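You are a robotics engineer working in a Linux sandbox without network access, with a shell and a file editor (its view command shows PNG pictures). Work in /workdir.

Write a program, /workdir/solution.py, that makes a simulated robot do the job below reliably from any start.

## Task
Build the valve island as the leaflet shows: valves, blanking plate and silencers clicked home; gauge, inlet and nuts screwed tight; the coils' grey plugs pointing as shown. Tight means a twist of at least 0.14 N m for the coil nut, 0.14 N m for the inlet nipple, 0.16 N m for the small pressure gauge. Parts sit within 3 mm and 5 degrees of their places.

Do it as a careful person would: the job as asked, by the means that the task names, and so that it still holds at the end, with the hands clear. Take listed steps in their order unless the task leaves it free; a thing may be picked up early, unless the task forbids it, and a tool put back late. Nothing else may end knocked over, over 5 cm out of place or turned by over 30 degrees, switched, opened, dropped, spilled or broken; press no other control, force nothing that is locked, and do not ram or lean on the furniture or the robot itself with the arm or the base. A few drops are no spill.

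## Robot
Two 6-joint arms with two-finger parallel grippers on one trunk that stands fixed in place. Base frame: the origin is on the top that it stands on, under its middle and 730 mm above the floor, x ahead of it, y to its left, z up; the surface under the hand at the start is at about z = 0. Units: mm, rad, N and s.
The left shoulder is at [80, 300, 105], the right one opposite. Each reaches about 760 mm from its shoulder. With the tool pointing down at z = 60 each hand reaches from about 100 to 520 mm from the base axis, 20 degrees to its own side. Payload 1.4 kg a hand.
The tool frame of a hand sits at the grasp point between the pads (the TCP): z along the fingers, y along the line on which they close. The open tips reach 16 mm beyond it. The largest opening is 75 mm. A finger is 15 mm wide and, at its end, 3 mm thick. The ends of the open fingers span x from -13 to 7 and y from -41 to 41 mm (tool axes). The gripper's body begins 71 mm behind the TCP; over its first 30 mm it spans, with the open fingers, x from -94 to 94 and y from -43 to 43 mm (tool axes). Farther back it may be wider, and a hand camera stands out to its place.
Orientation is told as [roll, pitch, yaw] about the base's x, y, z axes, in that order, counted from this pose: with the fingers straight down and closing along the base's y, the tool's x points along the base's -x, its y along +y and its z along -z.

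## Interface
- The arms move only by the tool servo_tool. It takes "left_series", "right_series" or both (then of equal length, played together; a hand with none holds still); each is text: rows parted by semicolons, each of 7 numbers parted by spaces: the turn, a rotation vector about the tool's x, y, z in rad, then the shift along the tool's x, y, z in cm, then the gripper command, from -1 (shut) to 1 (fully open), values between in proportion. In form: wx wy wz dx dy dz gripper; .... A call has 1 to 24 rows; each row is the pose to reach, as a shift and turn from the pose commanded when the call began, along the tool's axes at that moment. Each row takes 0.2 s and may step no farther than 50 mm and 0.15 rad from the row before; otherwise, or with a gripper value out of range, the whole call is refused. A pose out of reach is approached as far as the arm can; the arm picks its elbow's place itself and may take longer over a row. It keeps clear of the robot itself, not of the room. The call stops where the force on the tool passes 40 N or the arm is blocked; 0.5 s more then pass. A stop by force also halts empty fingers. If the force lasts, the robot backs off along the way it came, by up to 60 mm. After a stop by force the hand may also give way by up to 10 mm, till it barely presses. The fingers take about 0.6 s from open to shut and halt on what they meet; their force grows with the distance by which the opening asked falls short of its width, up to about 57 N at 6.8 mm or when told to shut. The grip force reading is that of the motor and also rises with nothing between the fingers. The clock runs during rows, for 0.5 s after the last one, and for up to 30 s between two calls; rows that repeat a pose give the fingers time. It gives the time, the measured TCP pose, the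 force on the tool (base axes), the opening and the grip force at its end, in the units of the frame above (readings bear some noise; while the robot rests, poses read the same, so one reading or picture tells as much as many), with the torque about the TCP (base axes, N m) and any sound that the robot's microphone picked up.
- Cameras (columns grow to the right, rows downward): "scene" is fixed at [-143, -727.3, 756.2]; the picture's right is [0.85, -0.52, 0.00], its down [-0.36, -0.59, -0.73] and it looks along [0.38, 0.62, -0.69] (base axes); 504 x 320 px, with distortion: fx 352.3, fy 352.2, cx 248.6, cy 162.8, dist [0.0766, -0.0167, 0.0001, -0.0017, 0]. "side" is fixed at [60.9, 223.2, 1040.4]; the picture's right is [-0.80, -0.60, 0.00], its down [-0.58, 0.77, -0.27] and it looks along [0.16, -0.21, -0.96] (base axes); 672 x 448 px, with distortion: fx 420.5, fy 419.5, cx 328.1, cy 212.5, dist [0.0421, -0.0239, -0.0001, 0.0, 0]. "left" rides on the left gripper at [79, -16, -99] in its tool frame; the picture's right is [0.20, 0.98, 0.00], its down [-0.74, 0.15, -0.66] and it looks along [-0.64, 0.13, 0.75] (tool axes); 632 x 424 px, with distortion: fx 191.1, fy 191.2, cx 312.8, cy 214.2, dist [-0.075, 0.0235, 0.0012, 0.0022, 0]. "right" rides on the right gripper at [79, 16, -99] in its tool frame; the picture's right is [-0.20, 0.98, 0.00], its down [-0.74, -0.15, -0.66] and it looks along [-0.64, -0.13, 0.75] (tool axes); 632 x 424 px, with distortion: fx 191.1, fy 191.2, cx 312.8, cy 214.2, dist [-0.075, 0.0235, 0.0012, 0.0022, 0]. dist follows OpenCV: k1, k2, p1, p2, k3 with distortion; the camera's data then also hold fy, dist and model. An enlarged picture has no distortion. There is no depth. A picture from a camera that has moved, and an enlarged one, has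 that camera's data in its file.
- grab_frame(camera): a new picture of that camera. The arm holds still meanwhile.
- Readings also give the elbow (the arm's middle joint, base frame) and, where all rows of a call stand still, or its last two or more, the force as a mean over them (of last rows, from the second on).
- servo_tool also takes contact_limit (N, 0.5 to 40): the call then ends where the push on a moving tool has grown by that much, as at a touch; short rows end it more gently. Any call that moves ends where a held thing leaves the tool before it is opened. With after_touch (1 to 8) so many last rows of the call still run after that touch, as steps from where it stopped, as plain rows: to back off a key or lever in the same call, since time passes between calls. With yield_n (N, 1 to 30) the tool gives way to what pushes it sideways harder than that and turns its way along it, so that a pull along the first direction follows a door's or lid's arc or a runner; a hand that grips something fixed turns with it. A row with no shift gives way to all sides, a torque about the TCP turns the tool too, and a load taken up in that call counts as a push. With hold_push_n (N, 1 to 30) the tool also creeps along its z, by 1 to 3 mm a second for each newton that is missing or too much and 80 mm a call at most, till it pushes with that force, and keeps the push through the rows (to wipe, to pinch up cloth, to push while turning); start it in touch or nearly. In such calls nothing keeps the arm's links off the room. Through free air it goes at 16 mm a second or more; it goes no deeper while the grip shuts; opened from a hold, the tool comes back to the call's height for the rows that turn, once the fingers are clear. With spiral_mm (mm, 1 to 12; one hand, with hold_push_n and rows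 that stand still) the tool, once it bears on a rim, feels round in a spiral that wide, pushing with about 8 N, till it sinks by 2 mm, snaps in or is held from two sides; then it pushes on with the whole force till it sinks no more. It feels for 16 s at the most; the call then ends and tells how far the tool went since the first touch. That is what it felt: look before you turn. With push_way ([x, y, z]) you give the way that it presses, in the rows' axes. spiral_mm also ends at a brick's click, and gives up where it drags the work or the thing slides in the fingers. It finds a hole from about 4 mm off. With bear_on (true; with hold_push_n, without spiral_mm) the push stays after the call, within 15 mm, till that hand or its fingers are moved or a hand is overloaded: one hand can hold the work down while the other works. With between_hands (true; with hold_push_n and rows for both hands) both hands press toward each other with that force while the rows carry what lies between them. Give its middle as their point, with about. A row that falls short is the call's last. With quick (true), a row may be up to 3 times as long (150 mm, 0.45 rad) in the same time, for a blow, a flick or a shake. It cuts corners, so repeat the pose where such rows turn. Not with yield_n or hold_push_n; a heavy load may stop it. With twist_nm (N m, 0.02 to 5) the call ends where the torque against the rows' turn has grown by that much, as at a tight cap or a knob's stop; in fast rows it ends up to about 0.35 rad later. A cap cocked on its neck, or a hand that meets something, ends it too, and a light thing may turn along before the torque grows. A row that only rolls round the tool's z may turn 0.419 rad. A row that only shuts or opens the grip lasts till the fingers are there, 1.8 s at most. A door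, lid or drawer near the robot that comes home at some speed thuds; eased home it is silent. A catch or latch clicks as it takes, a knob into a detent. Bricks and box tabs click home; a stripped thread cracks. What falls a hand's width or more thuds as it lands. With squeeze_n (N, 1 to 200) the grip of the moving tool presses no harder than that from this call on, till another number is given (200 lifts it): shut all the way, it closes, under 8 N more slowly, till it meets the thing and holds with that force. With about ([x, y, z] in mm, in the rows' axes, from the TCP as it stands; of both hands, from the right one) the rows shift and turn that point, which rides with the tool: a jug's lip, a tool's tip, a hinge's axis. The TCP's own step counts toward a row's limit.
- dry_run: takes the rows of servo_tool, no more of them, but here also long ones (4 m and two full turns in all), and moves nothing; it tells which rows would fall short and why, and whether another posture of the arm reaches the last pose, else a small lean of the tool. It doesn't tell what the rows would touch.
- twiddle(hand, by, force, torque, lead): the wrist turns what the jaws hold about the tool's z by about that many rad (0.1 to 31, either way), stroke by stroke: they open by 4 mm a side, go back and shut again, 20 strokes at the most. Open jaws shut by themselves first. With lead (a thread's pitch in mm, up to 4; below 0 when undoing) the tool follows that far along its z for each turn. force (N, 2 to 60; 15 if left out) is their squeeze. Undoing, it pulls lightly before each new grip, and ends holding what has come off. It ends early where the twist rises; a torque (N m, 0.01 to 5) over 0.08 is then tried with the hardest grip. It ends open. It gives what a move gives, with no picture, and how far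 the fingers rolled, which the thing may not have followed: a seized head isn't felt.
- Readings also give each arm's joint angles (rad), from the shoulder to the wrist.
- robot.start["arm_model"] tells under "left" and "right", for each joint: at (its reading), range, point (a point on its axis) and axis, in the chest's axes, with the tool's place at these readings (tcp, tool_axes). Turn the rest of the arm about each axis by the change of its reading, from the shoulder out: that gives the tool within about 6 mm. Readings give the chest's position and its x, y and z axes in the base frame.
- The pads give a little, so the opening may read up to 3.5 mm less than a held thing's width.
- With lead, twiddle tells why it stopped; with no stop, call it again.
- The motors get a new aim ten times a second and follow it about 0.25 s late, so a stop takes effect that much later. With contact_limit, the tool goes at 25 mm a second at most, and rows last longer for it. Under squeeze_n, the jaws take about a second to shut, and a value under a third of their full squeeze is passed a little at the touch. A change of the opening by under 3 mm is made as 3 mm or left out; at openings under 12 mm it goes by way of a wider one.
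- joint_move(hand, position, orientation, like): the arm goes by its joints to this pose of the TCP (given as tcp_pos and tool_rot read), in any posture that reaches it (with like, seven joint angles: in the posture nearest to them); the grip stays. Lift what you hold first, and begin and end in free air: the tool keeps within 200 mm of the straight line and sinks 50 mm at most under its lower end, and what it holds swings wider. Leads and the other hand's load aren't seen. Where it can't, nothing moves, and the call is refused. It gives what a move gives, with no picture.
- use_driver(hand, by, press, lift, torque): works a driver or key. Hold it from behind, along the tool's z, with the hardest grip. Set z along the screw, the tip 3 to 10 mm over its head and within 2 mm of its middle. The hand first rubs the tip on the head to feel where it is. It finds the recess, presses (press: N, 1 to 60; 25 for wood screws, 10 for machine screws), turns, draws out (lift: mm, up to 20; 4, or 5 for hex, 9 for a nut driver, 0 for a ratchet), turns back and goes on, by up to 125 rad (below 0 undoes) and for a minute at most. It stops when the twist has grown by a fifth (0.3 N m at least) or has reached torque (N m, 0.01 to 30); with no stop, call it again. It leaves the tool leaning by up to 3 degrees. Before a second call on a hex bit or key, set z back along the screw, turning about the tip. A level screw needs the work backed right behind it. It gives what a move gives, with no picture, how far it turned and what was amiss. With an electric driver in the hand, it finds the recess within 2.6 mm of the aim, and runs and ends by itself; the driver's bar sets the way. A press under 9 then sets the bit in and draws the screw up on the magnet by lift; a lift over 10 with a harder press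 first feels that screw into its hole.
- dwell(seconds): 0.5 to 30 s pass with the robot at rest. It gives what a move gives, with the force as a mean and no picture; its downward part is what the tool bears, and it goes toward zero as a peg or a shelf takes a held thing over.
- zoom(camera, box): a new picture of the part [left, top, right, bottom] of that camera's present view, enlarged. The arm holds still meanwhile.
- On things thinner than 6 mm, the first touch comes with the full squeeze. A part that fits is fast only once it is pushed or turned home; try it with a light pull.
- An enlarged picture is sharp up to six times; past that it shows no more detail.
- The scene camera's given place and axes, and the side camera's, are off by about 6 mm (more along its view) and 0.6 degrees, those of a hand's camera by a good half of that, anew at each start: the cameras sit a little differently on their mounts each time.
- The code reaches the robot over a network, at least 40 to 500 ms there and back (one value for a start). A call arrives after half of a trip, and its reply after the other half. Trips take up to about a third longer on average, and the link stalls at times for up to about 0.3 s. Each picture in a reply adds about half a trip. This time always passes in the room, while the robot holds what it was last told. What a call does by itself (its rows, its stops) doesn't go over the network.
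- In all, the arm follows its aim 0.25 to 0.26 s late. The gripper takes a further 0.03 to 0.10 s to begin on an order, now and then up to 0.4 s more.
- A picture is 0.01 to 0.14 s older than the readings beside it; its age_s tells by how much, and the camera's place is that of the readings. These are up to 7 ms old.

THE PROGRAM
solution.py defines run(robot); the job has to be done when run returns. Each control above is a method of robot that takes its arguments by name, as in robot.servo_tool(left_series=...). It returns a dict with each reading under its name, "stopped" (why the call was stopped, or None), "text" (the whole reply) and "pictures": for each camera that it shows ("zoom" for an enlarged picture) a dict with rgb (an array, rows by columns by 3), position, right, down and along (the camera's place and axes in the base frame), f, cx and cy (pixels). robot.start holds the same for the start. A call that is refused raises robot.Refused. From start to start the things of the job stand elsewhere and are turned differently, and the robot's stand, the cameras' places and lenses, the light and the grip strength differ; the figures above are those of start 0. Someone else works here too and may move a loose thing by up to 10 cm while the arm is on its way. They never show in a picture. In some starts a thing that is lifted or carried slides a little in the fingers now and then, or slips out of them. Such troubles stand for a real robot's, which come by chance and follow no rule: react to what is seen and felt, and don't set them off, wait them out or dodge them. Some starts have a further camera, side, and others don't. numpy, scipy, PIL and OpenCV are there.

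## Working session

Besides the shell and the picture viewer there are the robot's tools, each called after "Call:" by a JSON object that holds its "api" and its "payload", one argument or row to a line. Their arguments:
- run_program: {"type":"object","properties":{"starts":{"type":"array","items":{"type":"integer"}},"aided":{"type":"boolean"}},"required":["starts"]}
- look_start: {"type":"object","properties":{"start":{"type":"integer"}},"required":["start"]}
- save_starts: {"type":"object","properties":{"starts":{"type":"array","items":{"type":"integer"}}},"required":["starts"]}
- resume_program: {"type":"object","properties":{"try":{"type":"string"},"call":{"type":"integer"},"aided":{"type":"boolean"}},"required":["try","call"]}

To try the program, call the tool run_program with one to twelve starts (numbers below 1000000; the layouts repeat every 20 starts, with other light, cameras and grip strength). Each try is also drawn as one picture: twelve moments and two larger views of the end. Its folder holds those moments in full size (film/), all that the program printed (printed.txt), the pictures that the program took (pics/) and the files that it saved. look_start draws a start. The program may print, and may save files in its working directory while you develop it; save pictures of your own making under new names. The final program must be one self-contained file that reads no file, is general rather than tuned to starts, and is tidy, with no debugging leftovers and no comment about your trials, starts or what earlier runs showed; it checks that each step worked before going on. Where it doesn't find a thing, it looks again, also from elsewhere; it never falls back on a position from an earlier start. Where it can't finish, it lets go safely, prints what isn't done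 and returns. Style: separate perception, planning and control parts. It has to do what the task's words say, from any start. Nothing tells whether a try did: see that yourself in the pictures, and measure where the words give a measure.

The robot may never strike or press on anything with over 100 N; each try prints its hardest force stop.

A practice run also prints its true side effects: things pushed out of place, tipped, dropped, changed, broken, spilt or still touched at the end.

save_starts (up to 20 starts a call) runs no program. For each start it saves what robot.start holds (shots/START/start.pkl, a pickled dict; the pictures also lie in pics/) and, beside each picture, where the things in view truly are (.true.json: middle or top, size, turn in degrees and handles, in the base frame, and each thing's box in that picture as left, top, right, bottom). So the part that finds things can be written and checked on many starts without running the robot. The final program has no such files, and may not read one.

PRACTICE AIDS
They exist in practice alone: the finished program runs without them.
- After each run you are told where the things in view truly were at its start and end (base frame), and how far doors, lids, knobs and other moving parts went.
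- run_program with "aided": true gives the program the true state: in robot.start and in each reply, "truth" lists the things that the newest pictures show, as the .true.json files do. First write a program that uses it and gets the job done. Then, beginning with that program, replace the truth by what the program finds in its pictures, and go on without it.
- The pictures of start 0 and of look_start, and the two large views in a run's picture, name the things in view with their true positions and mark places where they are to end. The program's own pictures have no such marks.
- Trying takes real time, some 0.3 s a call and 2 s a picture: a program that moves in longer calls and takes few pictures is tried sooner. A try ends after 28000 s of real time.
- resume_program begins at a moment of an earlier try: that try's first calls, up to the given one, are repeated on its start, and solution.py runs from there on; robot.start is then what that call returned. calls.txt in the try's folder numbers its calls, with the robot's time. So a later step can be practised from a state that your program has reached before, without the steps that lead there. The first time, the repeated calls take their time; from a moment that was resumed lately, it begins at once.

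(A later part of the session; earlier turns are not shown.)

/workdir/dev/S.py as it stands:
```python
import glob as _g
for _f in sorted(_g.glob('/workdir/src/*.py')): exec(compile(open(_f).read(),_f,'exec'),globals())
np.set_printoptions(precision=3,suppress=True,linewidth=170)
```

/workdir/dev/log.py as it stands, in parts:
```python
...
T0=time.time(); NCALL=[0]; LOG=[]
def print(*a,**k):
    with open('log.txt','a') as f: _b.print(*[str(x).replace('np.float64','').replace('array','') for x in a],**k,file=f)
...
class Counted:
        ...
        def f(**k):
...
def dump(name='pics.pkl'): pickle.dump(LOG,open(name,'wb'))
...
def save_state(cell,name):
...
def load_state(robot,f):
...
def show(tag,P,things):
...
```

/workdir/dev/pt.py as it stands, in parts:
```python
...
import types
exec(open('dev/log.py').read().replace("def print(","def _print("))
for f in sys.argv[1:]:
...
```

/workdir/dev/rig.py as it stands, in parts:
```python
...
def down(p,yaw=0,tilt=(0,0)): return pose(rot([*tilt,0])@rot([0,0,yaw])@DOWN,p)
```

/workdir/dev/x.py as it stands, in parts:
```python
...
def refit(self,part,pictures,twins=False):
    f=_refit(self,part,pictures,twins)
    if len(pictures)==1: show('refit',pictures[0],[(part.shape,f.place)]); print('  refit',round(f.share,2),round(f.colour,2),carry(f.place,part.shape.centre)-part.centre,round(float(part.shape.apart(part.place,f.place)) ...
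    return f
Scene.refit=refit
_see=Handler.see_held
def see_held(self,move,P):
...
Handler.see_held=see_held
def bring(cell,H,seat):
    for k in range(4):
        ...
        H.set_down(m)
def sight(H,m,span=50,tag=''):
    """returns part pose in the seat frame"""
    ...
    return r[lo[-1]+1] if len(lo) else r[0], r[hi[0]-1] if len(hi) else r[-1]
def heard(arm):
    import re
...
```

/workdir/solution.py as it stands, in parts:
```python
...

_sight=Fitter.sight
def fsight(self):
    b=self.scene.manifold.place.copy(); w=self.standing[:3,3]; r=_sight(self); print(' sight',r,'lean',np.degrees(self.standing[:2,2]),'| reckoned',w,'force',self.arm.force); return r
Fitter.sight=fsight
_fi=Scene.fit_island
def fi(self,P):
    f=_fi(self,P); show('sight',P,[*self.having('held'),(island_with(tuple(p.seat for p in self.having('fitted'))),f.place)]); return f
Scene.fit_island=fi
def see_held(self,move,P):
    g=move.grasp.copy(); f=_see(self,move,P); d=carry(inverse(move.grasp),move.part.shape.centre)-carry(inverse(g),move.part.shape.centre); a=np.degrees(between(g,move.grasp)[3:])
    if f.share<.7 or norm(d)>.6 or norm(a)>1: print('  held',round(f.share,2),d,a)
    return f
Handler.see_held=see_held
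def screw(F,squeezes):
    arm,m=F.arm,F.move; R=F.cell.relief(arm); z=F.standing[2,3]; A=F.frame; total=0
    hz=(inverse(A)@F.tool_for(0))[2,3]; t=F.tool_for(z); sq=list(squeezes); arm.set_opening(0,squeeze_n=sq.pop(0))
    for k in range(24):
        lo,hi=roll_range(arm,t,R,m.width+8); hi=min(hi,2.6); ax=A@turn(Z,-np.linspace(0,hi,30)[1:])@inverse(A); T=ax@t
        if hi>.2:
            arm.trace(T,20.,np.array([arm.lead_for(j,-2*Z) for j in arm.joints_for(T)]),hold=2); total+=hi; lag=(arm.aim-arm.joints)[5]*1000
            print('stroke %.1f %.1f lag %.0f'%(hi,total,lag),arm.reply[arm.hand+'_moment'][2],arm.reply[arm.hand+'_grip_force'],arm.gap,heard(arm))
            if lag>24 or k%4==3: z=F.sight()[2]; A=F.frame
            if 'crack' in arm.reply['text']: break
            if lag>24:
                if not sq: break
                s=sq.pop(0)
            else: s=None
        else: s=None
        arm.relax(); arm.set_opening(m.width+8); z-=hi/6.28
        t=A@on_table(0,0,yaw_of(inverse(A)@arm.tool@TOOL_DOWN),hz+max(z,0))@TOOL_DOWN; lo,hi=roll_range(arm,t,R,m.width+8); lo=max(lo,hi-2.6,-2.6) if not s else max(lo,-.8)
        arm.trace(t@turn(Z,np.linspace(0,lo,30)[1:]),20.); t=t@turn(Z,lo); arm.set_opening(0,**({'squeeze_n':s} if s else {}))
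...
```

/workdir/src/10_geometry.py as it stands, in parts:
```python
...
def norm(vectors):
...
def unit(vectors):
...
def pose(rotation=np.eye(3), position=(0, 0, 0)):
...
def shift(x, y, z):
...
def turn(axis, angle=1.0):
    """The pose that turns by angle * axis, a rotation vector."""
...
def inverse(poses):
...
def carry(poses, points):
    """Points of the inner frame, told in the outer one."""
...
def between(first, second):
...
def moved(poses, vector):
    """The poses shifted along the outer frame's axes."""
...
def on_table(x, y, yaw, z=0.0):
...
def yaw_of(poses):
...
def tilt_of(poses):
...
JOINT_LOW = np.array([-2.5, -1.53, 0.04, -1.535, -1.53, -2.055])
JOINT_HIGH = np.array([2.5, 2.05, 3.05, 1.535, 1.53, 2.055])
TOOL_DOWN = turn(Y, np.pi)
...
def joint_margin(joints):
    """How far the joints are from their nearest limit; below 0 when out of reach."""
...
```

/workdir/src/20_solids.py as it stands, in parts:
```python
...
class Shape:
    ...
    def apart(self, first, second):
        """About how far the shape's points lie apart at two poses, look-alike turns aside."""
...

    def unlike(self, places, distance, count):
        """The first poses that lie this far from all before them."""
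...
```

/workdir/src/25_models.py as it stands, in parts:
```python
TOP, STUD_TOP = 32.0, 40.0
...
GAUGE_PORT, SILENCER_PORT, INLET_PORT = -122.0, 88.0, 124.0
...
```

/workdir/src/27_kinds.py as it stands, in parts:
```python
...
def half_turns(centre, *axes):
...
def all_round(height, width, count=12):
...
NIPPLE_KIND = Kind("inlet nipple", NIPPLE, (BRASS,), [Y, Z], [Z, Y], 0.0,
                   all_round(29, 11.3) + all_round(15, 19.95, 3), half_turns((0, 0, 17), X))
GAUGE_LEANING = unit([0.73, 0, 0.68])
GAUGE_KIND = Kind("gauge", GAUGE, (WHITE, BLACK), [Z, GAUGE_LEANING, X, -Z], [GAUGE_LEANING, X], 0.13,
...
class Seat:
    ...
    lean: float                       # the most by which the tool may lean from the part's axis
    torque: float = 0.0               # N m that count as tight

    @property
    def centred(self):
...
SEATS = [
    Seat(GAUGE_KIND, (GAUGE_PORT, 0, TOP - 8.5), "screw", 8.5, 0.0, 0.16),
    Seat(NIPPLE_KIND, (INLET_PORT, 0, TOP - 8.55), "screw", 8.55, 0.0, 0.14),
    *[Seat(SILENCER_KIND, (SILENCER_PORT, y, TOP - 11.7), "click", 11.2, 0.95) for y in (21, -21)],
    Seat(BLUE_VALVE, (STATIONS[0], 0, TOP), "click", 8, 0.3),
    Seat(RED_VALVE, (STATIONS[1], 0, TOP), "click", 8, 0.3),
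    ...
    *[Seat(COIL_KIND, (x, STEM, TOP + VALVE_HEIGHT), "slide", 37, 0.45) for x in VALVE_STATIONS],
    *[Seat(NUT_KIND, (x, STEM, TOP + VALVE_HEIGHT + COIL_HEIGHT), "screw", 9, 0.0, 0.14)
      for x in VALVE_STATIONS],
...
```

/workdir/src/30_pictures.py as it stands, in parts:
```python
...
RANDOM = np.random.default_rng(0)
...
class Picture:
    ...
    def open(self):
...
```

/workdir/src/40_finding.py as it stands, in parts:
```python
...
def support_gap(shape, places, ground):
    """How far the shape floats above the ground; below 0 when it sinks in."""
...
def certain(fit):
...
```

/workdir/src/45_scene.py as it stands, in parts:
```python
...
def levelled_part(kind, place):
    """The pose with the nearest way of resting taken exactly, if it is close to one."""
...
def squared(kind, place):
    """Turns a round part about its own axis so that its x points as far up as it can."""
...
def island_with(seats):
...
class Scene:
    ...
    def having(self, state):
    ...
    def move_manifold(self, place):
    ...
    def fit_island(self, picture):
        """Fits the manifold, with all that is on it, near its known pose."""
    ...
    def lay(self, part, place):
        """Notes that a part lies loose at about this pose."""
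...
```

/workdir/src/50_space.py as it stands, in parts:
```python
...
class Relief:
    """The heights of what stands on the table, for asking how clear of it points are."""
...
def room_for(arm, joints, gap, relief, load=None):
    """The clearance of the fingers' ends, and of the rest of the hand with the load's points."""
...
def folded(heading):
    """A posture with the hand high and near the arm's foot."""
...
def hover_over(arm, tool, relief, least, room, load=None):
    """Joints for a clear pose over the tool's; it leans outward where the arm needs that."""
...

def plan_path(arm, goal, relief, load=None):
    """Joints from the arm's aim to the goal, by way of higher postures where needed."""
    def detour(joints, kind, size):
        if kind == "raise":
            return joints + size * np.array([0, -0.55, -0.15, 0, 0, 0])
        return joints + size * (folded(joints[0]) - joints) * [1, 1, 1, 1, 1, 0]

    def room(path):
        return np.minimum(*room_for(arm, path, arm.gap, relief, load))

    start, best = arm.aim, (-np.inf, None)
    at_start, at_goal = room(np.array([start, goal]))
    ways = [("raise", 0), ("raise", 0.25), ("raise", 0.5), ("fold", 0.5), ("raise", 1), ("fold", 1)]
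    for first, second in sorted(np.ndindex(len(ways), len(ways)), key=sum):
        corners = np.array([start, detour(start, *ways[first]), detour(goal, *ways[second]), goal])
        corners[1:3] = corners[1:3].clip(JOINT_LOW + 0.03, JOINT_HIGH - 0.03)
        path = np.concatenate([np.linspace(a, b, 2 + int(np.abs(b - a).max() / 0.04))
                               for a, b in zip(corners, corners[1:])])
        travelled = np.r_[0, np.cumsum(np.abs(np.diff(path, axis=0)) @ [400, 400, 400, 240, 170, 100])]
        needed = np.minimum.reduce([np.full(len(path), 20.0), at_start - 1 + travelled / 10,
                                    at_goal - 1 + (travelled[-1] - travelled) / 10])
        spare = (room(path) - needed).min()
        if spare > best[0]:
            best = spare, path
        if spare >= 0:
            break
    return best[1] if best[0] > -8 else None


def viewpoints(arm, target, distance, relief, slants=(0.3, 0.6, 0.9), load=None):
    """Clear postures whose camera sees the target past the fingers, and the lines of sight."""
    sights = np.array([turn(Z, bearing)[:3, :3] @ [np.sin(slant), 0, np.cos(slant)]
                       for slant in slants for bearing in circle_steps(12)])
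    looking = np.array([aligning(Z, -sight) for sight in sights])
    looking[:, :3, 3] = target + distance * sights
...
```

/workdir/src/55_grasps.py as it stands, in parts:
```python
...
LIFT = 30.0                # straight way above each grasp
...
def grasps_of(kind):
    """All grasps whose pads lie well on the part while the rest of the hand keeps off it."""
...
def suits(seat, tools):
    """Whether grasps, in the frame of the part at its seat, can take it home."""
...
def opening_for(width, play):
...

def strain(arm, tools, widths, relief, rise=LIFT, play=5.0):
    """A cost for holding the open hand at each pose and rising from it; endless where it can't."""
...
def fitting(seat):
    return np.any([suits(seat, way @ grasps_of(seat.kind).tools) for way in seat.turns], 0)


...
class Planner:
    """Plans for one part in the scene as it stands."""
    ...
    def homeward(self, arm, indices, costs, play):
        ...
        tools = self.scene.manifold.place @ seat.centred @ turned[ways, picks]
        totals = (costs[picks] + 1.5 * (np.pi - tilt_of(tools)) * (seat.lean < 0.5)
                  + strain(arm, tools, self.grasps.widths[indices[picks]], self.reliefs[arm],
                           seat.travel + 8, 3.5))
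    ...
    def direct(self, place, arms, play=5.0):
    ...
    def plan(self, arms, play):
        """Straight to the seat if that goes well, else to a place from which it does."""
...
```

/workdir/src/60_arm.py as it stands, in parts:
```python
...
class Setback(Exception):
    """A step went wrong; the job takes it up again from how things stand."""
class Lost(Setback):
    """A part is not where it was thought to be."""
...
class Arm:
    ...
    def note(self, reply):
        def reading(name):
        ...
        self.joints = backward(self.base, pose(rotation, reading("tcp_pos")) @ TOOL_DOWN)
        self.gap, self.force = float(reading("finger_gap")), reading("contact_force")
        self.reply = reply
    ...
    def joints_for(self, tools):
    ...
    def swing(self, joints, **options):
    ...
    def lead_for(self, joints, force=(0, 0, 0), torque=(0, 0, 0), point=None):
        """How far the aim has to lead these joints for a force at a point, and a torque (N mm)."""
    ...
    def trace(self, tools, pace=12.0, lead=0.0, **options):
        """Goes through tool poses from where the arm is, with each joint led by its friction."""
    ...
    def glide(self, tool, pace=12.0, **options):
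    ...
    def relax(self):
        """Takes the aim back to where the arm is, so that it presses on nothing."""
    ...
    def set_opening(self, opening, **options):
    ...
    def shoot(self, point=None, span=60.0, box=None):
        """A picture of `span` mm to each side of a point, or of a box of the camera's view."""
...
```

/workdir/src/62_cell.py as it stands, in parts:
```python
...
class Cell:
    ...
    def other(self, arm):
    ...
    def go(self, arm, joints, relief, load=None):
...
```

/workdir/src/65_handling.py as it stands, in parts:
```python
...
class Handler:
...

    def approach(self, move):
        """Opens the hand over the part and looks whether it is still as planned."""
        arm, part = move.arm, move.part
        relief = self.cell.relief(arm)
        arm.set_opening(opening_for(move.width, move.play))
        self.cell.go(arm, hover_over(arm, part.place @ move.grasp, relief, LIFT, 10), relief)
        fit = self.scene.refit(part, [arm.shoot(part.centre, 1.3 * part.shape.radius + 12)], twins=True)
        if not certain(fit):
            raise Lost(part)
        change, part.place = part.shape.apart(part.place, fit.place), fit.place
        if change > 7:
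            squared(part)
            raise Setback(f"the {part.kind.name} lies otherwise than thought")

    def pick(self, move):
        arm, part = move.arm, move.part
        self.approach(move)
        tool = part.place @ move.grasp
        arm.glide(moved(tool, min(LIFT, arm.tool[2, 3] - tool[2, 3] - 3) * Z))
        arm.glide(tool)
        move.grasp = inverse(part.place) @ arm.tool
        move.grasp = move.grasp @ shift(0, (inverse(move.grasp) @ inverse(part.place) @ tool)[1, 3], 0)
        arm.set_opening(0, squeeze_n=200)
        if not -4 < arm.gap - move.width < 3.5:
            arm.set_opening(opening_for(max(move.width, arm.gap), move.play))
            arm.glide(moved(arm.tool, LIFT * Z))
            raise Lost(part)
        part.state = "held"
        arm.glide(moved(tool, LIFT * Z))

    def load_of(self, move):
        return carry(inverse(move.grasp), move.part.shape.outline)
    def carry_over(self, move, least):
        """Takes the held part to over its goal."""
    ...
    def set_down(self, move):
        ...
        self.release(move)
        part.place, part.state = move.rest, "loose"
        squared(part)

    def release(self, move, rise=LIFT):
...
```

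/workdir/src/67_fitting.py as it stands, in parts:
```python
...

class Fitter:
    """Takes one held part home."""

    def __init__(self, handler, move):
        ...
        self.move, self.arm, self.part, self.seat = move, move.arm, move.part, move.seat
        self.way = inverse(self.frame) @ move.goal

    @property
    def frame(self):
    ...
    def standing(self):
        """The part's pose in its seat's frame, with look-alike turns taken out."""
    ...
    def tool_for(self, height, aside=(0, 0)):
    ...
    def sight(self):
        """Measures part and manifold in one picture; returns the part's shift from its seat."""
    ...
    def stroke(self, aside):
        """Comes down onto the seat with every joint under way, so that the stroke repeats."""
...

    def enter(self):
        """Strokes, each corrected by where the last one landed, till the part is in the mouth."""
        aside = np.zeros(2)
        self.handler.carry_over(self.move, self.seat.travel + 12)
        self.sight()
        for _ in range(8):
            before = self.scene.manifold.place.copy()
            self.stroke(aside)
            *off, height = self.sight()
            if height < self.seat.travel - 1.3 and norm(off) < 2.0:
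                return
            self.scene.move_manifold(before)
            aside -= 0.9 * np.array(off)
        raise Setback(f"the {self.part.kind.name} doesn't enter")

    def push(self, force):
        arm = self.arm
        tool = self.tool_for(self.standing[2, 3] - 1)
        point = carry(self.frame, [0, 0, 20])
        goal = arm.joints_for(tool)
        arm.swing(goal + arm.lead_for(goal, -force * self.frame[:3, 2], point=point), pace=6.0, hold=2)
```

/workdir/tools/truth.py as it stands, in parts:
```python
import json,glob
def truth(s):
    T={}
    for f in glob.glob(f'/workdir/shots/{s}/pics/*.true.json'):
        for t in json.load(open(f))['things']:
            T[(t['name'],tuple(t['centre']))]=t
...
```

```bash
cd /workdir && python - <<'E'
p='src/27_kinds.py'; s=open(p).read()
s=s.replace("all_round(15, 19.95, 3), half_turns((0, 0, 17), X))","all_round(15, 19.95, 3),\n                   [*half_turns((0, 0, 17), X), turn(Z, np.pi / 6)])")
s=s.replace("(GAUGE_PORT, 0, TOP - 8.5), \"screw\", 8.5,","(GAUGE_PORT, 0, TOP - 7.5), \"screw\", 7.5,")
s=s.replace("(INLET_PORT, 0, TOP - 8.55), \"screw\", 8.55,","(INLET_PORT, 0, TOP - 7.5), \"screw\", 7.5,")
open(p,'w').write(s)

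p='src/55_grasps.py'; s=open(p).read()
s=s.replace('''    return np.any([suits(seat, way @ grasps_of(seat.kind).tools) for way in seat.turns], 0)
''','''    """Which of the kind's grasps can take it home; a thread is turned by the first, round grip."""
    grasps = grasps_of(seat.kind)
    return (np.any([suits(seat, way @ grasps.tools) for way in seat.turns], 0)
            & ((grasps.widths == grasps.widths[0]) | (seat.way != "screw")))
''')
s=s.replace('''        totals = (costs[picks] + 1.5 * (np.pi - tilt_of(tools)) * (seat.lean < 0.5)
''','''        rolled = np.nan_to_num(arm.joints_for(tools)[:, 5] + 0.8).clip(0) * (seat.way == "screw")
        totals = (costs[picks] + 1.5 * (np.pi - tilt_of(tools)) * (seat.lean < 0.5) + 0.4 * rolled
''')
open(p,'w').write(s)

p='src/65_handling.py'; s=open(p).read()
old=s[s.index("    def approach(self"):s.index("    def load_of")]
new='''    def approach(self, move):
        """Opens the hand over the part; returns the part's pose as this hand sees it."""
        arm, part = move.arm, move.part
        relief, planned = self.cell.relief(arm), part.place
        arm.set_opening(opening_for(move.width, move.play))
        self.cell.go(arm, hover_over(arm, planned @ move.grasp, relief, LIFT, 10), relief)
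        fit = self.scene.refit(part, [arm.shoot(part.centre, 1.3 * part.shape.radius + 12)], twins=True)
        if not certain(fit):
            raise Lost(part)
        self.scene.lay(part, fit.place)
        if part.shape.apart(planned, part.place) > 6:
            raise Setback(f"the {part.kind.name} lies otherwise than thought")
        return part.shape.nearest(levelled_part(part.kind, fit.place), planned)

    def pick(self, move):
        arm, part = move.arm, move.part
        tool = self.approach(move) @ move.grasp
        arm.glide(moved(tool, min(LIFT, arm.tool[2, 3] - tool[2, 3] - 3) * way_out(tool)))
        arm.glide(tool)
        arm.set_opening(0, squeeze_n=200)
        if not -4 < arm.gap - move.width < 3.5:
            arm.set_opening(opening_for(max(move.width, arm.gap), move.play))
            arm.glide(moved(arm.tool, LIFT * way_out(tool)))
            raise Lost(part)
        part.state = "held"
        arm.glide(moved(tool, LIFT * Z))

'''
s=s.replace(old,new)
s=s.replace('''        part.place, part.state = move.rest, "loose"
        squared(part)
''','''        self.scene.lay(part, move.rest)
''')
s=s.replace('''        arm, part = move.arm, move.part
        part.place = arm.tool @ inverse(move.grasp)
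        fit = fit_held''','''        arm, part = move.arm, move.part
        if arm.gap < move.width - 5:
            raise Lost(part)
        part.place = arm.tool @ inverse(move.grasp)
        fit = fit_held''')
open(p,'w').write(s)

p='src/20_solids.py'; s=open(p).read()
s=s.replace('''    def unlike(self''','''    def nearest(self, place, other):
        """The look-alike turn of a pose that is nearest to the other."""
        change = inverse(place) @ other
        twist, period = np.arctan2(change[1, 0] - change[0, 1], change[0, 0] + change[1, 1]), 2 * np.pi / self.folds
        return place @ turn(Z, period * np.rint(twist / period))

    def unlike(self''')
open(p,'w').write(s)

p='src/55_grasps.py'; s=open(p).read()
s=s.replace('''def strain(''','''def way_out(tools):
    """The direction along the pads that is nearest to straight up."""
    return unit(Z - tools[..., :3, 1] * tools[..., 2:3, 1])


def strain(''')
open(p,'w').write(s)

p='src/67_fitting.py'; s=open(p).read()
s=s[:s.index("    def enter(self")]+'''    def enter(self):
        """Strokes, each corrected by where the last one landed, till the part is in the mouth."""
        self.handler.carry_over(self.move, self.seat.travel + 12)
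        self.sight()
        for _ in range(8):
            before = self.scene.manifold.place.copy()
            self.stroke(self.aside)
            *off, height = self.sight()
            if height < self.seat.travel - 1.3 and norm(off) < 2.0:
                return
            self.scene.move_manifold(before)
            self.aside -= 0.9 * np.array(off)
        raise Setback(f"the {self.part.kind.name} doesn't enter")

    def push(self, force):
        arm = self.arm
        goal = arm.joints_for(self.tool_for(self.standing[2, 3] - 1))
        lead = arm.lead_for(goal, -force * self.frame[:3, 2], point=carry(self.frame, [0, 0, 20]))
        arm.swing(goal + lead, pace=6.0, hold=2)

    def click_in(self):
        self.arm.heard = ""
        for force in (6, 12, 18, 24, 30):
            self.push(force)
            self.sight()
            if "click" in self.arm.heard:
                return
        raise Setback(f"the {self.part.kind.name} doesn't click")

    def slide_on(self):
        for _ in range(6):
            self.arm.glide(self.tool_for(max(self.standing[2, 3] - 16, -3), self.aside), 5.0)
            if self.sight()[2] < 1.2:
                return
        raise Setback(f"the {self.part.kind.name} doesn't go down")

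    def roll_range(self, tool, relief):
        """How far back and on the open hand can roll about the part's axis from this pose."""
        rolls = np.arange(-ROLL, ROLL + 0.01, 0.1)
        joints, middle = self.arm.joints_for(tool @ turn(Z, rolls)), len(rolls) // 2
        fine = joint_margin(joints) > 0.03
        ends, rest = room_for(self.arm, joints[fine], opening_for(self.move.width, SCREW_PLAY), relief)
        fine[fine] = (ends > 1) & (rest > 3)
        fine &= np.abs(joints[:, 5] - joints[middle, 5] - rolls) < 2
        return -0.1 * fine[:middle][::-1].cumprod().sum(), 0.1 * fine[middle + 1:].cumprod().sum()

    def regrip(self, height, room, squeeze, relief):
        """Opens, rolls back for a stroke of `room` rad, and shuts again about the part's axis."""
        arm, move = self.arm, self.move
        arm.relax()
        arm.set_opening(opening_for(move.width, SCREW_PLAY))
        yaw = yaw_of(inverse(self.frame) @ arm.tool @ TOOL_DOWN)
        tool = self.frame @ on_table(0, 0, yaw, height + self.grip_height) @ TOOL_DOWN
        back, on = self.roll_range(tool, relief)
        back = min(max(back, on - room), 0)
        arm.trace(tool @ turn(Z, np.linspace(0, back, 30)[1:]), 20.0)
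        arm.set_opening(0, squeeze_n=squeeze)
        move.grasp = inverse(self.frame @ shift(0, 0, height) @ self.way) @ arm.tool
        return tool @ turn(Z, back)

    def twist(self, tool, room, relief):
        """One stroke about the seat's axis, pressing lightly; returns the angle and the torque."""
        arm, angle = self.arm, min(self.roll_range(tool, relief)[1], room)
        if angle < 0.2:
            return 0.0, 0.0
        tools = self.frame @ turn(Z, -np.linspace(0, angle, 30)[1:]) @ inverse(self.frame) @ tool
        arm.trace(tools, 20.0, np.array([arm.lead_for(joints, -2 * Z) for joints in arm.joints_for(tools)]), hold=2)
        return angle, arm.moment[2]

    def screw_in(self):
        """Strokes with a grip that slips once the part is down, then firmer ones till it is tight."""
        arm, seat, relief = self.arm, self.seat, self.cell.relief(self.arm)
        height, room = self.standing[2, 3], ROLL
        self.grip_height = (inverse(self.frame) @ self.tool_for(0))[2, 3]
        tool, squeeze = self.tool_for(height), min(SLIP_TORQUE / (PAD_FRICTION * self.move.width), 57)
        arm.set_opening(0, squeeze_n=squeeze)
        for count in range(30):
            angle, torque = self.twist(tool, room, relief)
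            height = max(height - PITCH * angle / (2 * np.pi), 0)
            if torque > seat.torque or count % 4 == 3:
                height = self.sight()[2]
            if torque > 2.2 * seat.torque:
                return
            if torque > seat.torque:
                room, squeeze = 0.8, min(1.6 * squeeze, 200)
            tool = self.regrip(height, room, squeeze, relief)
        raise Setback(f"the {self.part.kind.name} doesn't get tight")

    def fit(self):
        self.enter()
        {"screw": self.screw_in, "click": self.click_in, "slide": self.slide_on}[self.seat.way]()
        self.part.place, self.part.state, self.part.seat = self.frame @ self.way, "fitted", self.seat
        self.handler.release(self.move)
'''
s=s.replace('''        self.way = inverse(self.frame) @ move.goal
''','''        self.way, self.aside = inverse(self.frame) @ move.goal, np.zeros(2)
''')
s=s.replace('''

class Fitter''','''ROLL, PITCH, SCREW_PLAY = 2.6, 1.0, 4.0
SLIP_TORQUE, PAD_FRICTION = 220.0, 0.68                  # N mm at which the first grip on a thread slips


class Fitter''',1)
open(p,'w').write(s)
p='src/60_arm.py'; s=open(p).read()
s=s.replace('''self.gap, self.force = float(reading("finger_gap")), reading("contact_force")''','''self.gap, self.force, self.moment = float(reading("finger_gap")), reading("contact_force"), reading("moment")''')
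open(p,'w').write(s)

s=open('dev/x.py').read()
s=s[:s.index("def sight(H")]+s[s.index("def heard"):]
s=s.replace("print('  refit',round(f.share,2),round(f.colour,2),carry(f.place,part.shape.centre)-part.centre,","print('  refit',round(f.share,2),round(f.colour,2),carry(f.place,part.shape.centre)-part.centre,'up %.1f'%support_gap(part.shape,f.place,Relief([*self.furniture,self.manifold])),")
s+='''
_tw=Fitter.twist
def tw(self,*a):
    r=_tw(self,*a); arm=self.arm; print('  twist %.1f tq %.2f lag %.0f'%(*r,(arm.aim-arm.joints)[5]*1000),arm.reply[arm.hand+'_grip_force'],arm.gap,heard(arm)); return r
Fitter.twist=tw
_pu=Fitter.push
def pu(self,f):
    r=_pu(self,f); print('  push',f,heard(self.arm)); return r
Fitter.push=pu
'''
open('dev/x.py','w').write(s)
E
cat > dev/e8.py <<'E'
def run(robot):
    robot=Counted(robot); cell=load_state(robot,'/workdir/runs/018_start30/s0.st'); sc=cell.scene; H=Handler(cell)
    try:
      for i,seat in enumerate(SEATS):
        if seat in [p.seat for p in sc.parts]: continue
        m=bring(cell,H,seat); Fitter(H,m).fit(); save_state(cell,'s%d'%i)
    finally: dump()
E
python build.py dev/log.py dev/x.py dev/e8.py
```

```text
(no output)
```

Call:
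{"api": "resume_program", "payload": {
  "try": "runs/018_start30",
  "call": 238
}}

```text
start 30: the program crashed; ended at 485 s after 22 calls; force stops 0; side effects: vi inlet is still touched; picture: runs/019_start30/film.png
truly, at the start (base frame, mm): valve manifold middle [232.0, 6.0, 20.0], turned 139.0 degrees; solenoid coil middle [404.0, 426.0, 23.0], turned -50.0 degrees; solenoid coil middle [361.0, 363.0, 23.0], turned -162.0 degrees; solenoid coil middle [443.0, 278.0, 23.0], turned 3.0 degrees; blue valve middle [247.0, 237.0, 22.0], turned 166.0 degrees; coil nut middle [252.0, -191.0, 10.0], turned -171.0 degrees; red valve middle [205.0, 434.0, 22.0], turned 90.0 degrees; green valve middle [273.0, 310.0, 43.0], turned -90.0 degrees; coil nut middle [339.0, -393.0, 15.0], turned -5.0 degrees; blanking plate middle [443.0, -260.0, 17.0], turned -124.0 degrees; silencer middle [450.0, -414.0, 17.0], turned 82.0 degrees; silencer middle [422.0, -208.0, 17.0], turned 172.0 degrees; inlet nipple middle [338.0, -235.0, 19.0], turned -5.0 degrees; small pressure gauge middle [286.0, -390.0, 27.0], turned 174.0 degrees; valve board middle [318.0, 310.0, 10.0], turned -90.0 degrees; fittings board middle [323.0, -324.0, 13.0], turned -84.0 degrees
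truly, at the end (base frame, mm): valve manifold middle [217.0, 20.0, 20.0], turned 146.0 degrees; solenoid coil middle [404.0, 426.0, 23.0], turned -50.0 degrees; solenoid coil middle [361.0, 363.0, 23.0], turned -162.0 degrees; solenoid coil middle [443.0, 278.0, 23.0], turned 3.0 degrees; blue valve middle [247.0, 237.0, 22.0], turned 166.0 degrees; coil nut middle [252.0, -191.0, 10.0], turned -171.0 degrees; red valve middle [205.0, 434.0, 22.0], turned 90.0 degrees; coil nut middle [211.0, -161.0, 6.0], turned -68.0 degrees; green valve middle [273.0, 310.0, 43.0], turned -90.0 degrees; coil nut middle [339.0, -393.0, 15.0], turned -5.0 degrees; blanking plate middle [443.0, -260.0, 17.0], turned -124.0 degrees; silencer middle [450.0, -414.0, 17.0], turned 82.0 degrees; silencer middle [422.0, -208.0, 17.0], turned 172.0 degrees; inlet nipple middle [302.0, -230.0, 60.0], turned 48.0 degrees; small pressure gauge middle [318.0, -49.0, 42.0], turned -10.0 degrees; fittings board middle [323.0, -324.0, 13.0], turned -84.0 degrees
Traceback (most recent call last):
  File "solution.py", line 2489, in run
    m=bring(cell,H,seat); Fitter(H,m).fit(); save_state(cell,'s%d'%i)
                          ~~~~~~~~~~~~~~~^^
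  File "solution.py", line 2383, in fit
    self.enter()
    ~~~~~~~~~~^^
  File "solution.py", line 2296, in enter
    self.handler.carry_over(self.move, self.seat.travel + 12)
    ~~~~~~~~~~~~~~~~~~~~~~~^^^^^^^^^^^^^^^^^^^^^^^^^^^^^^^^^^
  File "solution.py", line 2208, in carry_over
    self.cell.go(arm, hover_over(arm, move.goal @ move.grasp, relief, least, 8, load), relief, load)
    ~~~~~~~~~~~~^^^^^^^^^^^^^^^^^^^^^^^^^^^^^^^^^^^^^^^^^^^^^^^^^^^^^^^^^^^^^^^^^^^^^^^^^^^^^^^^^^^^
  File "solution.py", line 1998, in go
    self.travel(arm, joints, relief, load)
    ~~~~~~~~~~~^^^^^^^^^^^^^^^^^^^^^^^^^^^
  File "solution.py", line 2003, in travel
    raise Setback("there is no free way")
<run_path>.Setback: there is no free way
```

```bash
cd /workdir && cat runs/019_start30/log.txt; cat > dev/t5.py <<'E'
import sys; sys.path[:0]=['dev']
from D import *
exec(open('dev/log.py').read().replace("def print(","def _print("))
cell=load_state(None,'runs/018_start30/s0.st'); sc=cell.scene
part=[p for p in sc.parts if p.kind is NIPPLE_KIND][0]; part.place=on_table(304,-231,.3,8.8)
for k in range(3):
    m=Planner(sc,part,SEATS[1],{a:cell.relief(a,[part]) for a in cell.arms}).plan(cell.arms,5.); arm=m.arm; part.state='held'; R=cell.relief(arm); part.state='loose'
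    arm.gap=11; arm.opening=0; arm.aim=arm.joints_for(moved(part.place@m.grasp,30*Z)); load=carry(inverse(m.grasp),part.shape.outline)
    h=hover_over(arm,m.goal@m.grasp,R,19.5,8,load); print(arm.hand,m.cost,arm.aim,h,m.goal[:3,3]); print(room_for(arm,np.array([arm.aim,h]),11,R,load),plan_path(arm,h,R,load) is None)
E
python dev/t5.py
```

```text
plan inlet nipple right False 10.0 11.3 [52.38 37.5 ]
  refit 0.89 0.78 [ 0.35 -1.54 -2.93] up -3.4 3.3
  held 0.79 0.58 [-1.65 -0.12 -1.4 ] [0.54 0.06 0.26] gap 10.3
plan inlet nipple right True 3.6 11.3 [0.  0.3]
  refit 0.86 1.0 [-0.6  -4.23 -1.01] up -1.0 4.4
right 3.6098137732482867 [ 0.42  0.01  1.99  1.11 -0.   -0.94] [ 1.34  0.55  1.27  1.29 -0.01  1.14] [116.44  92.46  27.06]
(array([21., 21.]), array([21.  , 12.29])) False
right 3.6098137732482867 [ 0.42  0.01  1.99  1.11 -0.   -0.94] [ 1.34  0.55  1.27  1.29 -0.01  1.14] [116.44  92.46  27.06]
(array([21., 21.]), array([21.  , 12.29])) False
right 3.6098137732482867 [ 0.42  0.01  1.99  1.11 -0.   -0.94] [ 1.34  0.55  1.27  1.29 -0.01  1.14] [116.44  92.46  27.06]
(array([21., 21.]), array([21.  , 12.29])) False
```

```bash
cd /workdir && cat >> dev/x.py <<'E'
_go=Cell.go
def go(self,arm,joints,relief,load=None):
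    try: return _go(self,arm,joints,relief,load)
    except Setback as e:
        print('  GO FAILED',e,arm.hand,arm.aim,joints,'by',sys._getframe(1).f_code.co_name); save_state(self,'go'); pickle.dump((arm.hand,joints,load),open('go.pkl','wb')); raise
Cell.go=go
E
sed -i 's/^    try:$/    try:/; s/    finally: dump()/    except Exception as e:\n        import traceback; print(traceback.format_exc()[-700:])\n    finally: dump()/' dev/e8.py; python build.py dev/log.py dev/x.py dev/e8.py
cat >> dev/t5.py <<'E'
for k in range(40):
    part.place=on_table(304,-231,k*.3,8.8); sc.lay(part,part.place)
    m=Planner(sc,part,SEATS[1],{a:cell.relief(a,[part]) for a in cell.arms}).direct(part.place,cell.arms,5.); arm=m.arm; part.state='held'; R=cell.relief(arm); part.state='loose'
    arm.gap=11; arm.opening=0; arm.aim=arm.joints_for(moved(part.place@m.grasp,30*Z)); load=carry(inverse(m.grasp),part.shape.outline)
    h=hover_over(arm,m.goal@m.grasp,R,19.5,8,load)
    if h is None or plan_path(arm,h,R,load) is None: print(k,arm.hand,arm.aim,h,room_for(arm,np.array([arm.aim,h]),11,R,load))
E
python dev/t5.py | tail -n +7
```

```text
2 right [ 0.43  0.01  2.    1.11 -0.   -0.97] [ 1.34  0.55  1.27  1.29 -0.01  1.14] (array([21., 21.]), array([21.  , 12.29]))
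3 right [ 0.43  0.    2.01  1.11 -0.   -1.01] [ 1.34  0.55  1.27  1.29 -0.01  1.14] (array([21., 21.]), array([21.  , 12.29]))
9 right [ 0.43  0.    2.    1.11 -0.   -0.98] [ 1.34  0.55  1.27  1.29 -0.01  1.14] (array([21., 21.]), array([21.  , 12.29]))
10 right [ 0.43 -0.    2.01  1.11 -0.   -1.01] [ 1.34  0.55  1.27  1.29 -0.01  1.14] (array([21., 21.]), array([21.  , 12.29]))
16 right [ 0.43  0.    2.    1.11 -0.   -0.98] [ 1.34  0.55  1.27  1.29 -0.01  1.14] (array([21., 21.]), array([21.  , 12.29]))
17 right [ 0.43 -0.    2.01  1.11 -0.   -1.02] [ 1.34  0.55  1.27  1.29 -0.01  1.14] (array([21., 21.]), array([21.  , 12.29]))
23 right [ 0.43  0.    2.    1.11 -0.   -0.99] [ 1.34  0.55  1.27  1.29 -0.01  1.14] (array([21., 21.]), array([21.  , 12.29]))
24 right [ 0.43 -0.    2.01  1.11 -0.   -1.02] [ 1.34  0.55  1.27  1.29 -0.01  1.14] (array([21., 21.]), array([21.  , 12.29]))
30 right [ 0.43  0.    2.    1.11 -0.   -0.99] [ 1.34  0.55  1.27  1.29 -0.01  1.14] (array([21., 21.]), array([21.  , 12.29]))
31 right [ 0.43 -0.    2.01  1.11 -0.   -1.03] [ 1.34  0.55  1.27  1.29 -0.01  1.14] (array([21., 21.]), array([21.  , 12.29]))
36 right [ 0.43  0.01  2.    1.11 -0.   -0.96] [ 1.34  0.55  1.27  1.29 -0.01  1.14] (array([21., 21.]), array([21.  , 12.29]))
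37 right [ 0.43  0.    2.    1.11 -0.   -1.  ] [ 1.34  0.55  1.27  1.29 -0.01  1.14] (array([21., 21.]), array([21.  , 12.29]))
38 right [ 0.43 -0.    2.01  1.11 -0.   -1.03] [ 1.34  0.55  1.27  1.29 -0.01  1.14] (array([21., 21.]), array([21.  , 12.29]))
```

```bash
cd /workdir && python - <<'E'
p='src/50_space.py'; s=open(p).read()
old=s[s.index("def plan_path("):s.index("def viewpoints(")]
new='''def plan_path(arm, goal, relief, load=None):
    """Joints from the arm's aim to the goal, by way of two higher postures where needed."""
    def detours(joints):
        raised, fold = np.array([0, -0.55, -0.15, 0, 0, 0]), (folded(joints[0]) - joints) * [1, 1, 1, 1, 1, 0]
        return joints + np.array([0 * raised, raised / 4, raised / 2, fold / 2, raised, fold])

    def room(path):
        return np.minimum(*room_for(arm, path, arm.gap, relief, load))

    def by_way_of(vias):
        corners = [arm.aim, *np.clip(vias, JOINT_LOW + 0.03, JOINT_HIGH - 0.03), goal]
        path = np.concatenate([np.linspace(a, b, 2 + int(np.abs(b - a).max() / 0.04))
                               for a, b in zip(corners, corners[1:])])
        travelled = np.r_[0, np.cumsum(np.abs(np.diff(path, axis=0)) @ [400, 400, 400, 240, 170, 100])]
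        needed = np.minimum.reduce([np.full(len(path), 20.0), at_start - 1 + travelled / 10,
                                    at_goal - 1 + (travelled[-1] - travelled) / 10])
        lack = (needed - room(path)).clip(0)
        return lack.max() + lack.mean(), vias, path

    at_start, at_goal = room(np.array([arm.aim, goal]))
    pairs = sorted(np.ndindex(6, 6), key=sum)
    best = (np.inf, None, None)
    for count in range(300):
        if count < len(pairs):
            vias = np.array([detours(arm.aim)[pairs[count][0]], detours(goal)[pairs[count][1]]])
        else:
            vias = best[1] + RANDOM.normal(size=(2, 6)) * RANDOM.random((2, 1)) * [0.3, 0.2, 0.3, 0.3, 0.3, 1.0]
        best = min(best, by_way_of(vias), key=lambda way: way[0])
        if best[0] <= count / 30:
            return best[2]
    return None


'''
open(p,'w').write(s.replace(old,new))
E
time python dev/t5.py | tail -n +7;  python build.py dev/log.py dev/x.py dev/e8.py
```

```text
real	0m19.608s
user	0m19.486s
sys	0m0.308s
```

Call:
{"api": "resume_program", "payload": {
  "try": "runs/018_start30",
  "call": 238
}}

```text
start 30: the program ran to its end; ended at 798 s after 186 calls; force stops 0; side effects: vi inlet is still touched; picture: runs/020_start30/film.png
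truly, at the start (base frame, mm): valve manifold middle [232.0, 6.0, 20.0], turned 139.0 degrees; solenoid coil middle [404.0, 426.0, 23.0], turned -50.0 degrees; solenoid coil middle [361.0, 363.0, 23.0], turned -162.0 degrees; solenoid coil middle [443.0, 278.0, 23.0], turned 3.0 degrees; blue valve middle [247.0, 237.0, 22.0], turned 166.0 degrees; coil nut middle [252.0, -191.0, 10.0], turned -171.0 degrees; red valve middle [205.0, 434.0, 22.0], turned 90.0 degrees; green valve middle [273.0, 310.0, 43.0], turned -90.0 degrees; coil nut middle [339.0, -393.0, 15.0], turned -5.0 degrees; blanking plate middle [443.0, -260.0, 17.0], turned -124.0 degrees; silencer middle [450.0, -414.0, 17.0], turned 82.0 degrees; silencer middle [422.0, -208.0, 17.0], turned 172.0 degrees; inlet nipple middle [338.0, -235.0, 19.0], turned -5.0 degrees; small pressure gauge middle [286.0, -390.0, 27.0], turned 174.0 degrees; valve board middle [318.0, 310.0, 10.0], turned -90.0 degrees; fittings board middle [323.0, -324.0, 13.0], turned -84.0 degrees
truly, at the end (base frame, mm): valve manifold middle [217.0, 20.0, 20.0], turned 146.0 degrees; solenoid coil middle [404.0, 426.0, 23.0], turned -50.0 degrees; solenoid coil middle [361.0, 363.0, 23.0], turned -162.0 degrees; solenoid coil middle [443.0, 278.0, 23.0], turned 3.0 degrees; blue valve middle [247.0, 237.0, 22.0], turned 166.0 degrees; coil nut middle [252.0, -191.0, 10.0], turned -171.0 degrees; red valve middle [205.0, 434.0, 22.0], turned 90.0 degrees; coil nut middle [211.0, -161.0, 6.0], turned -68.0 degrees; green valve middle [273.0, 310.0, 43.0], turned -90.0 degrees; coil nut middle [339.0, -393.0, 15.0], turned -5.0 degrees; blanking plate middle [443.0, -260.0, 17.0], turned -124.0 degrees; silencer middle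 [450.0, -414.0, 17.0], turned 82.0 degrees; silencer middle [422.0, -208.0, 17.0], turned 172.0 degrees; inlet nipple middle [115.0, 90.0, 45.0], turned -23.0 degrees; small pressure gauge middle [318.0, -49.0, 42.0], turned -10.0 degrees; valve board middle [318.0, 310.0, 10.0], turned -90.0 degrees
```

```bash
cd /workdir && cat $(ls -d runs/0* | tail -1)/log.txt
```

```text
plan inlet nipple right False 10.0 11.3 [52.38 37.5 ]
  refit 0.89 0.79 [ 0.39 -1.28 -2.96] up -3.4 3.3
  held 0.79 0.6 [-2.17  0.01 -1.88] [ 0.22  0.16 -0.11] gap 10.3
plan inlet nipple right True 3.6 11.3 [0.  0.3]
  refit 0.84 1.0 [-0.87 -2.63 -0.88] up -0.9 2.9
  held 0.78 0.83 [ 0.02 -0.16 -1.36] [ 0.26 -0.15 -0.13] gap 10.6
  held 0.73 0.89 [ 0.35  0.07 -0.37] [-0.22  0.84  0.03] gap 10.6
  twist 0.8 tq 0.01 lag 2 31.2 10.6 
  twist 1.1 tq 0.04 lag 6 27.7 11.0 
  twist 1.1 tq 0.03 lag 7 29.7 10.6 
  twist 1.1 tq 0.04 lag 5 24.3 11.0 
  held 0.51 0.54 [-1.42 -0.47  1.17] [0.57 0.81 0.05] gap 11.0
  twist 1.2 tq 0.05 lag 9 26.5 11.0 
  twist 1.2 tq 0.04 lag 9 27.8 11.0 
  twist 1.1 tq 0.02 lag 6 28.1 10.6 
  twist 1.2 tq -0.01 lag 2 27.4 10.6 
  held 0.53 0.47 [-0.74 -1.08 -0.06] [0.59 0.35 0.21] gap 10.6
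  twist 1.2 tq 0.06 lag 9 27.4 11.0 
  twist 1.1 tq 0.06 lag 14 26.9 11.0 
  twist 1.1 tq 0.05 lag 2 27.3 11.0 
  twist 1.2 tq 0.07 lag 5 25.4 11.0 
  held 0.47 0.52 [-0.58 -0.75 -0.97] [0.03 1.13 0.11] gap 11.0
  twist 1.1 tq 0.03 lag 3 27.8 10.6 
  twist 1.2 tq 0.03 lag 7 29.7 10.6 
  twist 1.2 tq 0.03 lag 3 29.7 10.6 
  twist 1.2 tq 0.03 lag 7 28.4 10.6 
  held 0.54 0.57 [-0.28 -0.2   0.02] [-0.18  1.17 -0.6 ] gap 10.6
  twist 1.2 tq 0.00 lag 12 29.8 10.6 
  twist 1.2 tq 0.06 lag 6 27.1 10.6 
  twist 1.2 tq 0.01 lag 9 27.5 10.6 
  twist 1.2 tq 0.01 lag 13 27.3 10.6 
  held 0.46 0.7 [-0.17 -0.76 -0.14] [0.   1.25 0.05] gap 10.6
  twist 1.2 tq 0.01 lag 5 26.5 10.6 
  twist 1.2 tq 0.14 lag 22 28.9 10.6 
  twist 1.2 tq 0.14 lag 19 25.3 11.0 
  twist 1.1 tq 0.10 lag 19 28.3 11.0 
  held 0.5 0.57 [-3.28 -0.76  0.45] [ 0.14 -0.17  0.12] gap 11.0
  twist 1.2 tq 0.09 lag 15 28.5 11.0 
  twist 1.2 tq 0.13 lag 14 28.8 11.0 
  twist 1.2 tq 0.10 lag 17 25.1 11.0 
  twist 1.2 tq 0.10 lag 19 27.7 10.6 
  held 0.49 0.68 [ 1.56 -0.48  1.02] [ 0.14  1.59 -0.03] gap 10.6
  twist 1.2 tq 0.09 lag 14 28.4 11.0 
  twist 1.2 tq 0.06 lag 17 28.3 10.6 
Traceback (most recent call last):
  File "solution.py", line 2499, in run
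    m=bring(cell,H,seat); Fitter(H,m).fit(); save_state(cell,'s%d'%i)
                          ~~~~~~~~~~~~~~~^^
  File "solution.py", line 2388, in fit
    {"screw": self.screw_in, "click": self.click_in, "slide": self.slide_on}[self.seat.way]()
    ~~~~~~~~~~~~~~~~~~~~~~~~~~~~~~~~~~~~~~~~~~~~~~~~~~~~~~~~~~~~~~~~~~~~~~~~~~~~~~~~~~~~~~~^^
  File "solution.py", line 2384, in screw_in
    raise Setback(f"the {self.part.kind.name} doesn't get tight")
<run_path>.Setback: the inlet nipple doesn't get tight
```

```bash
cd /workdir && grep -n "sight" dev/x.py | cut -c1-140; ls runs/020_start30/s | tr '\n' ' '; grep -c sight runs/020_start30/log.txt; python tools/sheet.py /tmp/a.png 4 0.6 $(ls runs/020_start30/s/*_sight.jpg | sed -n '1,3p;8p')
```

```text
0242_refit.jpg 0248_held.jpg 0256_refit.jpg 0263_held.jpg 0266_held.jpg 0284_held.jpg 0305_held.jpg 0326_held.jpg 0347_held.jpg 0368_held.jpg 0389_held.jpg 0410_held.jpg 0ls: cannot access 'runs/020_start30/s/*_sight.jpg': No such file or directory
Traceback (most recent call last):
  File "/workdir/tools/sheet.py", line 20, in <module>
    sheet(sys.argv[4:],sys.argv[1],int(sys.argv[2]),float(sys.argv[3]))
    ~~~~~^^^^^^^^^^^^^^^^^^^^^^^^^^^^^^^^^^^^^^^^^^^^^^^^^^^^^^^^^^^^^^
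  File "/workdir/tools/sheet.py", line 13, in sheet
    h=max(i.shape[0] for i in ims); w=max(i.shape[1] for i in ims)
ValueError: max() iterable argument is empty
```

```bash
cd /workdir && python - <<'E'
p='src/67_fitting.py'; s=open(p).read()
old=s[s.index("    def regrip(self"):]
new='''    def regrip(self, height, width, torque, room):
        """Opens, rolls back for a stroke of `room` rad, and shuts so as to slip at the torque."""
        arm = self.arm
        self.move.width = width
        arm.relax()
        arm.set_opening(opening_for(width, SCREW_PLAY))
        tool = self.frame @ on_table(0, 0, yaw_of(inverse(self.frame) @ arm.tool @ TOOL_DOWN), height) @ TOOL_DOWN
        back, on = self.roll_range(tool)
        back = min(max(back, on - room), 0)
        arm.trace(tool @ turn(Z, np.linspace(0, back, 30)[1:]), 20.0)
        arm.set_opening(0, squeeze_n=squeeze_for(torque, width))
        return tool @ turn(Z, back)

    def twist(self, tool, angle):
        """Turns about the seat's axis while pressing lightly; returns the tool's new pose."""
        arm = self.arm
        tools = self.frame @ turn(Z, -np.linspace(0, angle, 30)[1:]) @ inverse(self.frame) @ tool
        arm.trace(tools, 20.0, np.array([arm.lead_for(joints, -2 * Z) for joints in arm.joints_for(tools)]), hold=2)
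        return tools[-1]

    def run_down(self):
        """Long strokes with a grip that slips once the part is down."""
        height, turned = self.standing[2, 3], 0.0
        tool, lowest = self.tool_for(height), (inverse(self.frame) @ self.tool_for(0))[2, 3]
        self.arm.set_opening(0, squeeze_n=squeeze_for(SNUG, self.move.width))
        for _ in range(60):
            angle = self.roll_range(tool)[1]
            if angle > 0.15:
                self.twist(tool, angle)
                turned += angle
            if self.arm.moment[2] > 0.6 * SNUG or turned > 2 * np.pi * (height + 2) / PITCH:
                break
            tool = self.regrip(lowest + max(height - PITCH * turned / (2 * np.pi), 0), self.move.width, SNUG, ROLL)

    def tighten(self):
        """Short turns with a firm grip, till the twist is well over what counts as tight."""
        wanted = 2.6 * self.seat.torque
        for _ in range(12):
            tool = self.regrip(*self.seat.wrench, 1.6 * wanted, 1.6)
            for _ in range(int(min(self.roll_range(tool)[1], 1.6) / 0.15)):
                tool = self.twist(tool, 0.15)
                if self.arm.moment[2] > wanted:
                    return
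        raise Setback(f"the {self.part.kind.name} doesn't get tight")

    def screw_in(self):
        self.run_down()
        self.tighten()

    def check(self):
        """Looks whether the part, let go, sits where it belongs."""
        part, scene = self.part, self.scene
        picture = self.arm.shoot(part.centre, 50)
        scene.move_manifold(scene.fit_island(picture).place)
        fit = scene.refit(part, [picture], twins=True)

    def fit(self):
        self.enter()
        {"screw": self.screw_in, "click": self.click_in, "slide": self.slide_on}[self.seat.way]()
        self.part.place, self.part.state, self.part.seat = self.frame @ self.way, "fitted", self.seat
        self.handler.release(self.move)
        self.check()
'''
s=s.replace(old,new)
s=s.replace("def roll_range(self, tool, relief):","def roll_range(self, tool):").replace("SCREW_PLAY), relief)","SCREW_PLAY), self.relief)")
s=s.replace("        self.way, self.aside = inverse(self.frame) @ move.goal, np.zeros(2)\n","        self.way, self.aside = inverse(self.frame) @ move.goal, np.zeros(2)\n        self.relief = self.cell.relief(self.arm)\n")
s=s.replace('''SLIP_TORQUE, PAD_FRICTION = 220.0, 0.68                  # N mm at which the first grip on a thread slips
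''','''SNUG, PAD_FRICTION = 0.22, 0.6                           # N m at which a thread is down


def squeeze_for(torque, width):
    return float(1000 * torque / (PAD_FRICTION * width))
''')
open(p,'w').write(s)
p='src/27_kinds.py'; s=open(p).read()
s=s.replace('''    torque: float = 0.0               # N m that count as tight
''','''    torque: float = 0.0               # N m that count as tight
    wrench: tuple = None              # the TCP's height on the part, and the width, for tightening
''')
s=s.replace('7.5, 0.0, 0.16)','7.5, 0.0, 0.16, (35, 39.7))').replace('7.5, 0.0, 0.14)','7.5, 0.0, 0.14, (27.5, 23))').replace('9, 0.0, 0.14)','9, 0.0, 0.14, (19, 20.45))')
open(p,'w').write(s)

s=open('dev/x.py').read()
s=s[:s.index("_see=Handler.see_held")]+s[s.index("def bring"):s.index("_tw=Fitter")]+s[s.index("_pu=Fitter"):]+'''
_sight=Fitter.sight
def fsight(self):
    w=self.standing[:3,3]; r=_sight(self); print(' sight',r,'lean',np.degrees(self.standing[:2,2]),'| reckoned',w,'force',self.arm.force); return r
Fitter.sight=fsight
_fi=Scene.fit_island
def fi(self,P):
    f=_fi(self,P); show('sight',P,[*self.having('held'),(island_with(tuple(p.seat for p in self.having('fitted'))),f.place)])
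    if f.share<.7: print('  island',round(f.share,2))
    return f
Scene.fit_island=fi
_see=Handler.see_held
def see_held(self,move,P):
    g=move.grasp.copy(); f=_see(self,move,P); d=carry(inverse(move.grasp),move.part.shape.centre)-carry(inverse(g),move.part.shape.centre); a=np.degrees(between(g,move.grasp)[3:])
    if f.share<.7 or norm(d)>.8 or norm(a)>1.5: print('  held',round(f.share,2),d,a)
    return f
Handler.see_held=see_held
TW=[]
_tw=Fitter.twist
def tw(self,tool,a):
    r=_tw(self,tool,a); TW.append('%.1f:%.2f%s'%(a,self.arm.moment[2],heard(self.arm))); return r
Fitter.twist=tw
def logged(cls,name):
    f=getattr(cls,name)
    def g(self,*a):
        try: return f(self,*a)
        finally: print(' ',name,' '.join(TW),'gap',self.arm.gap); TW.clear()
    setattr(cls,name,g)
logged(Fitter,'run_down'); logged(Fitter,'tighten')
'''
open('dev/x.py','w').write(s)
E
python build.py dev/log.py dev/x.py dev/e8.py
```

```text
(no output)
```

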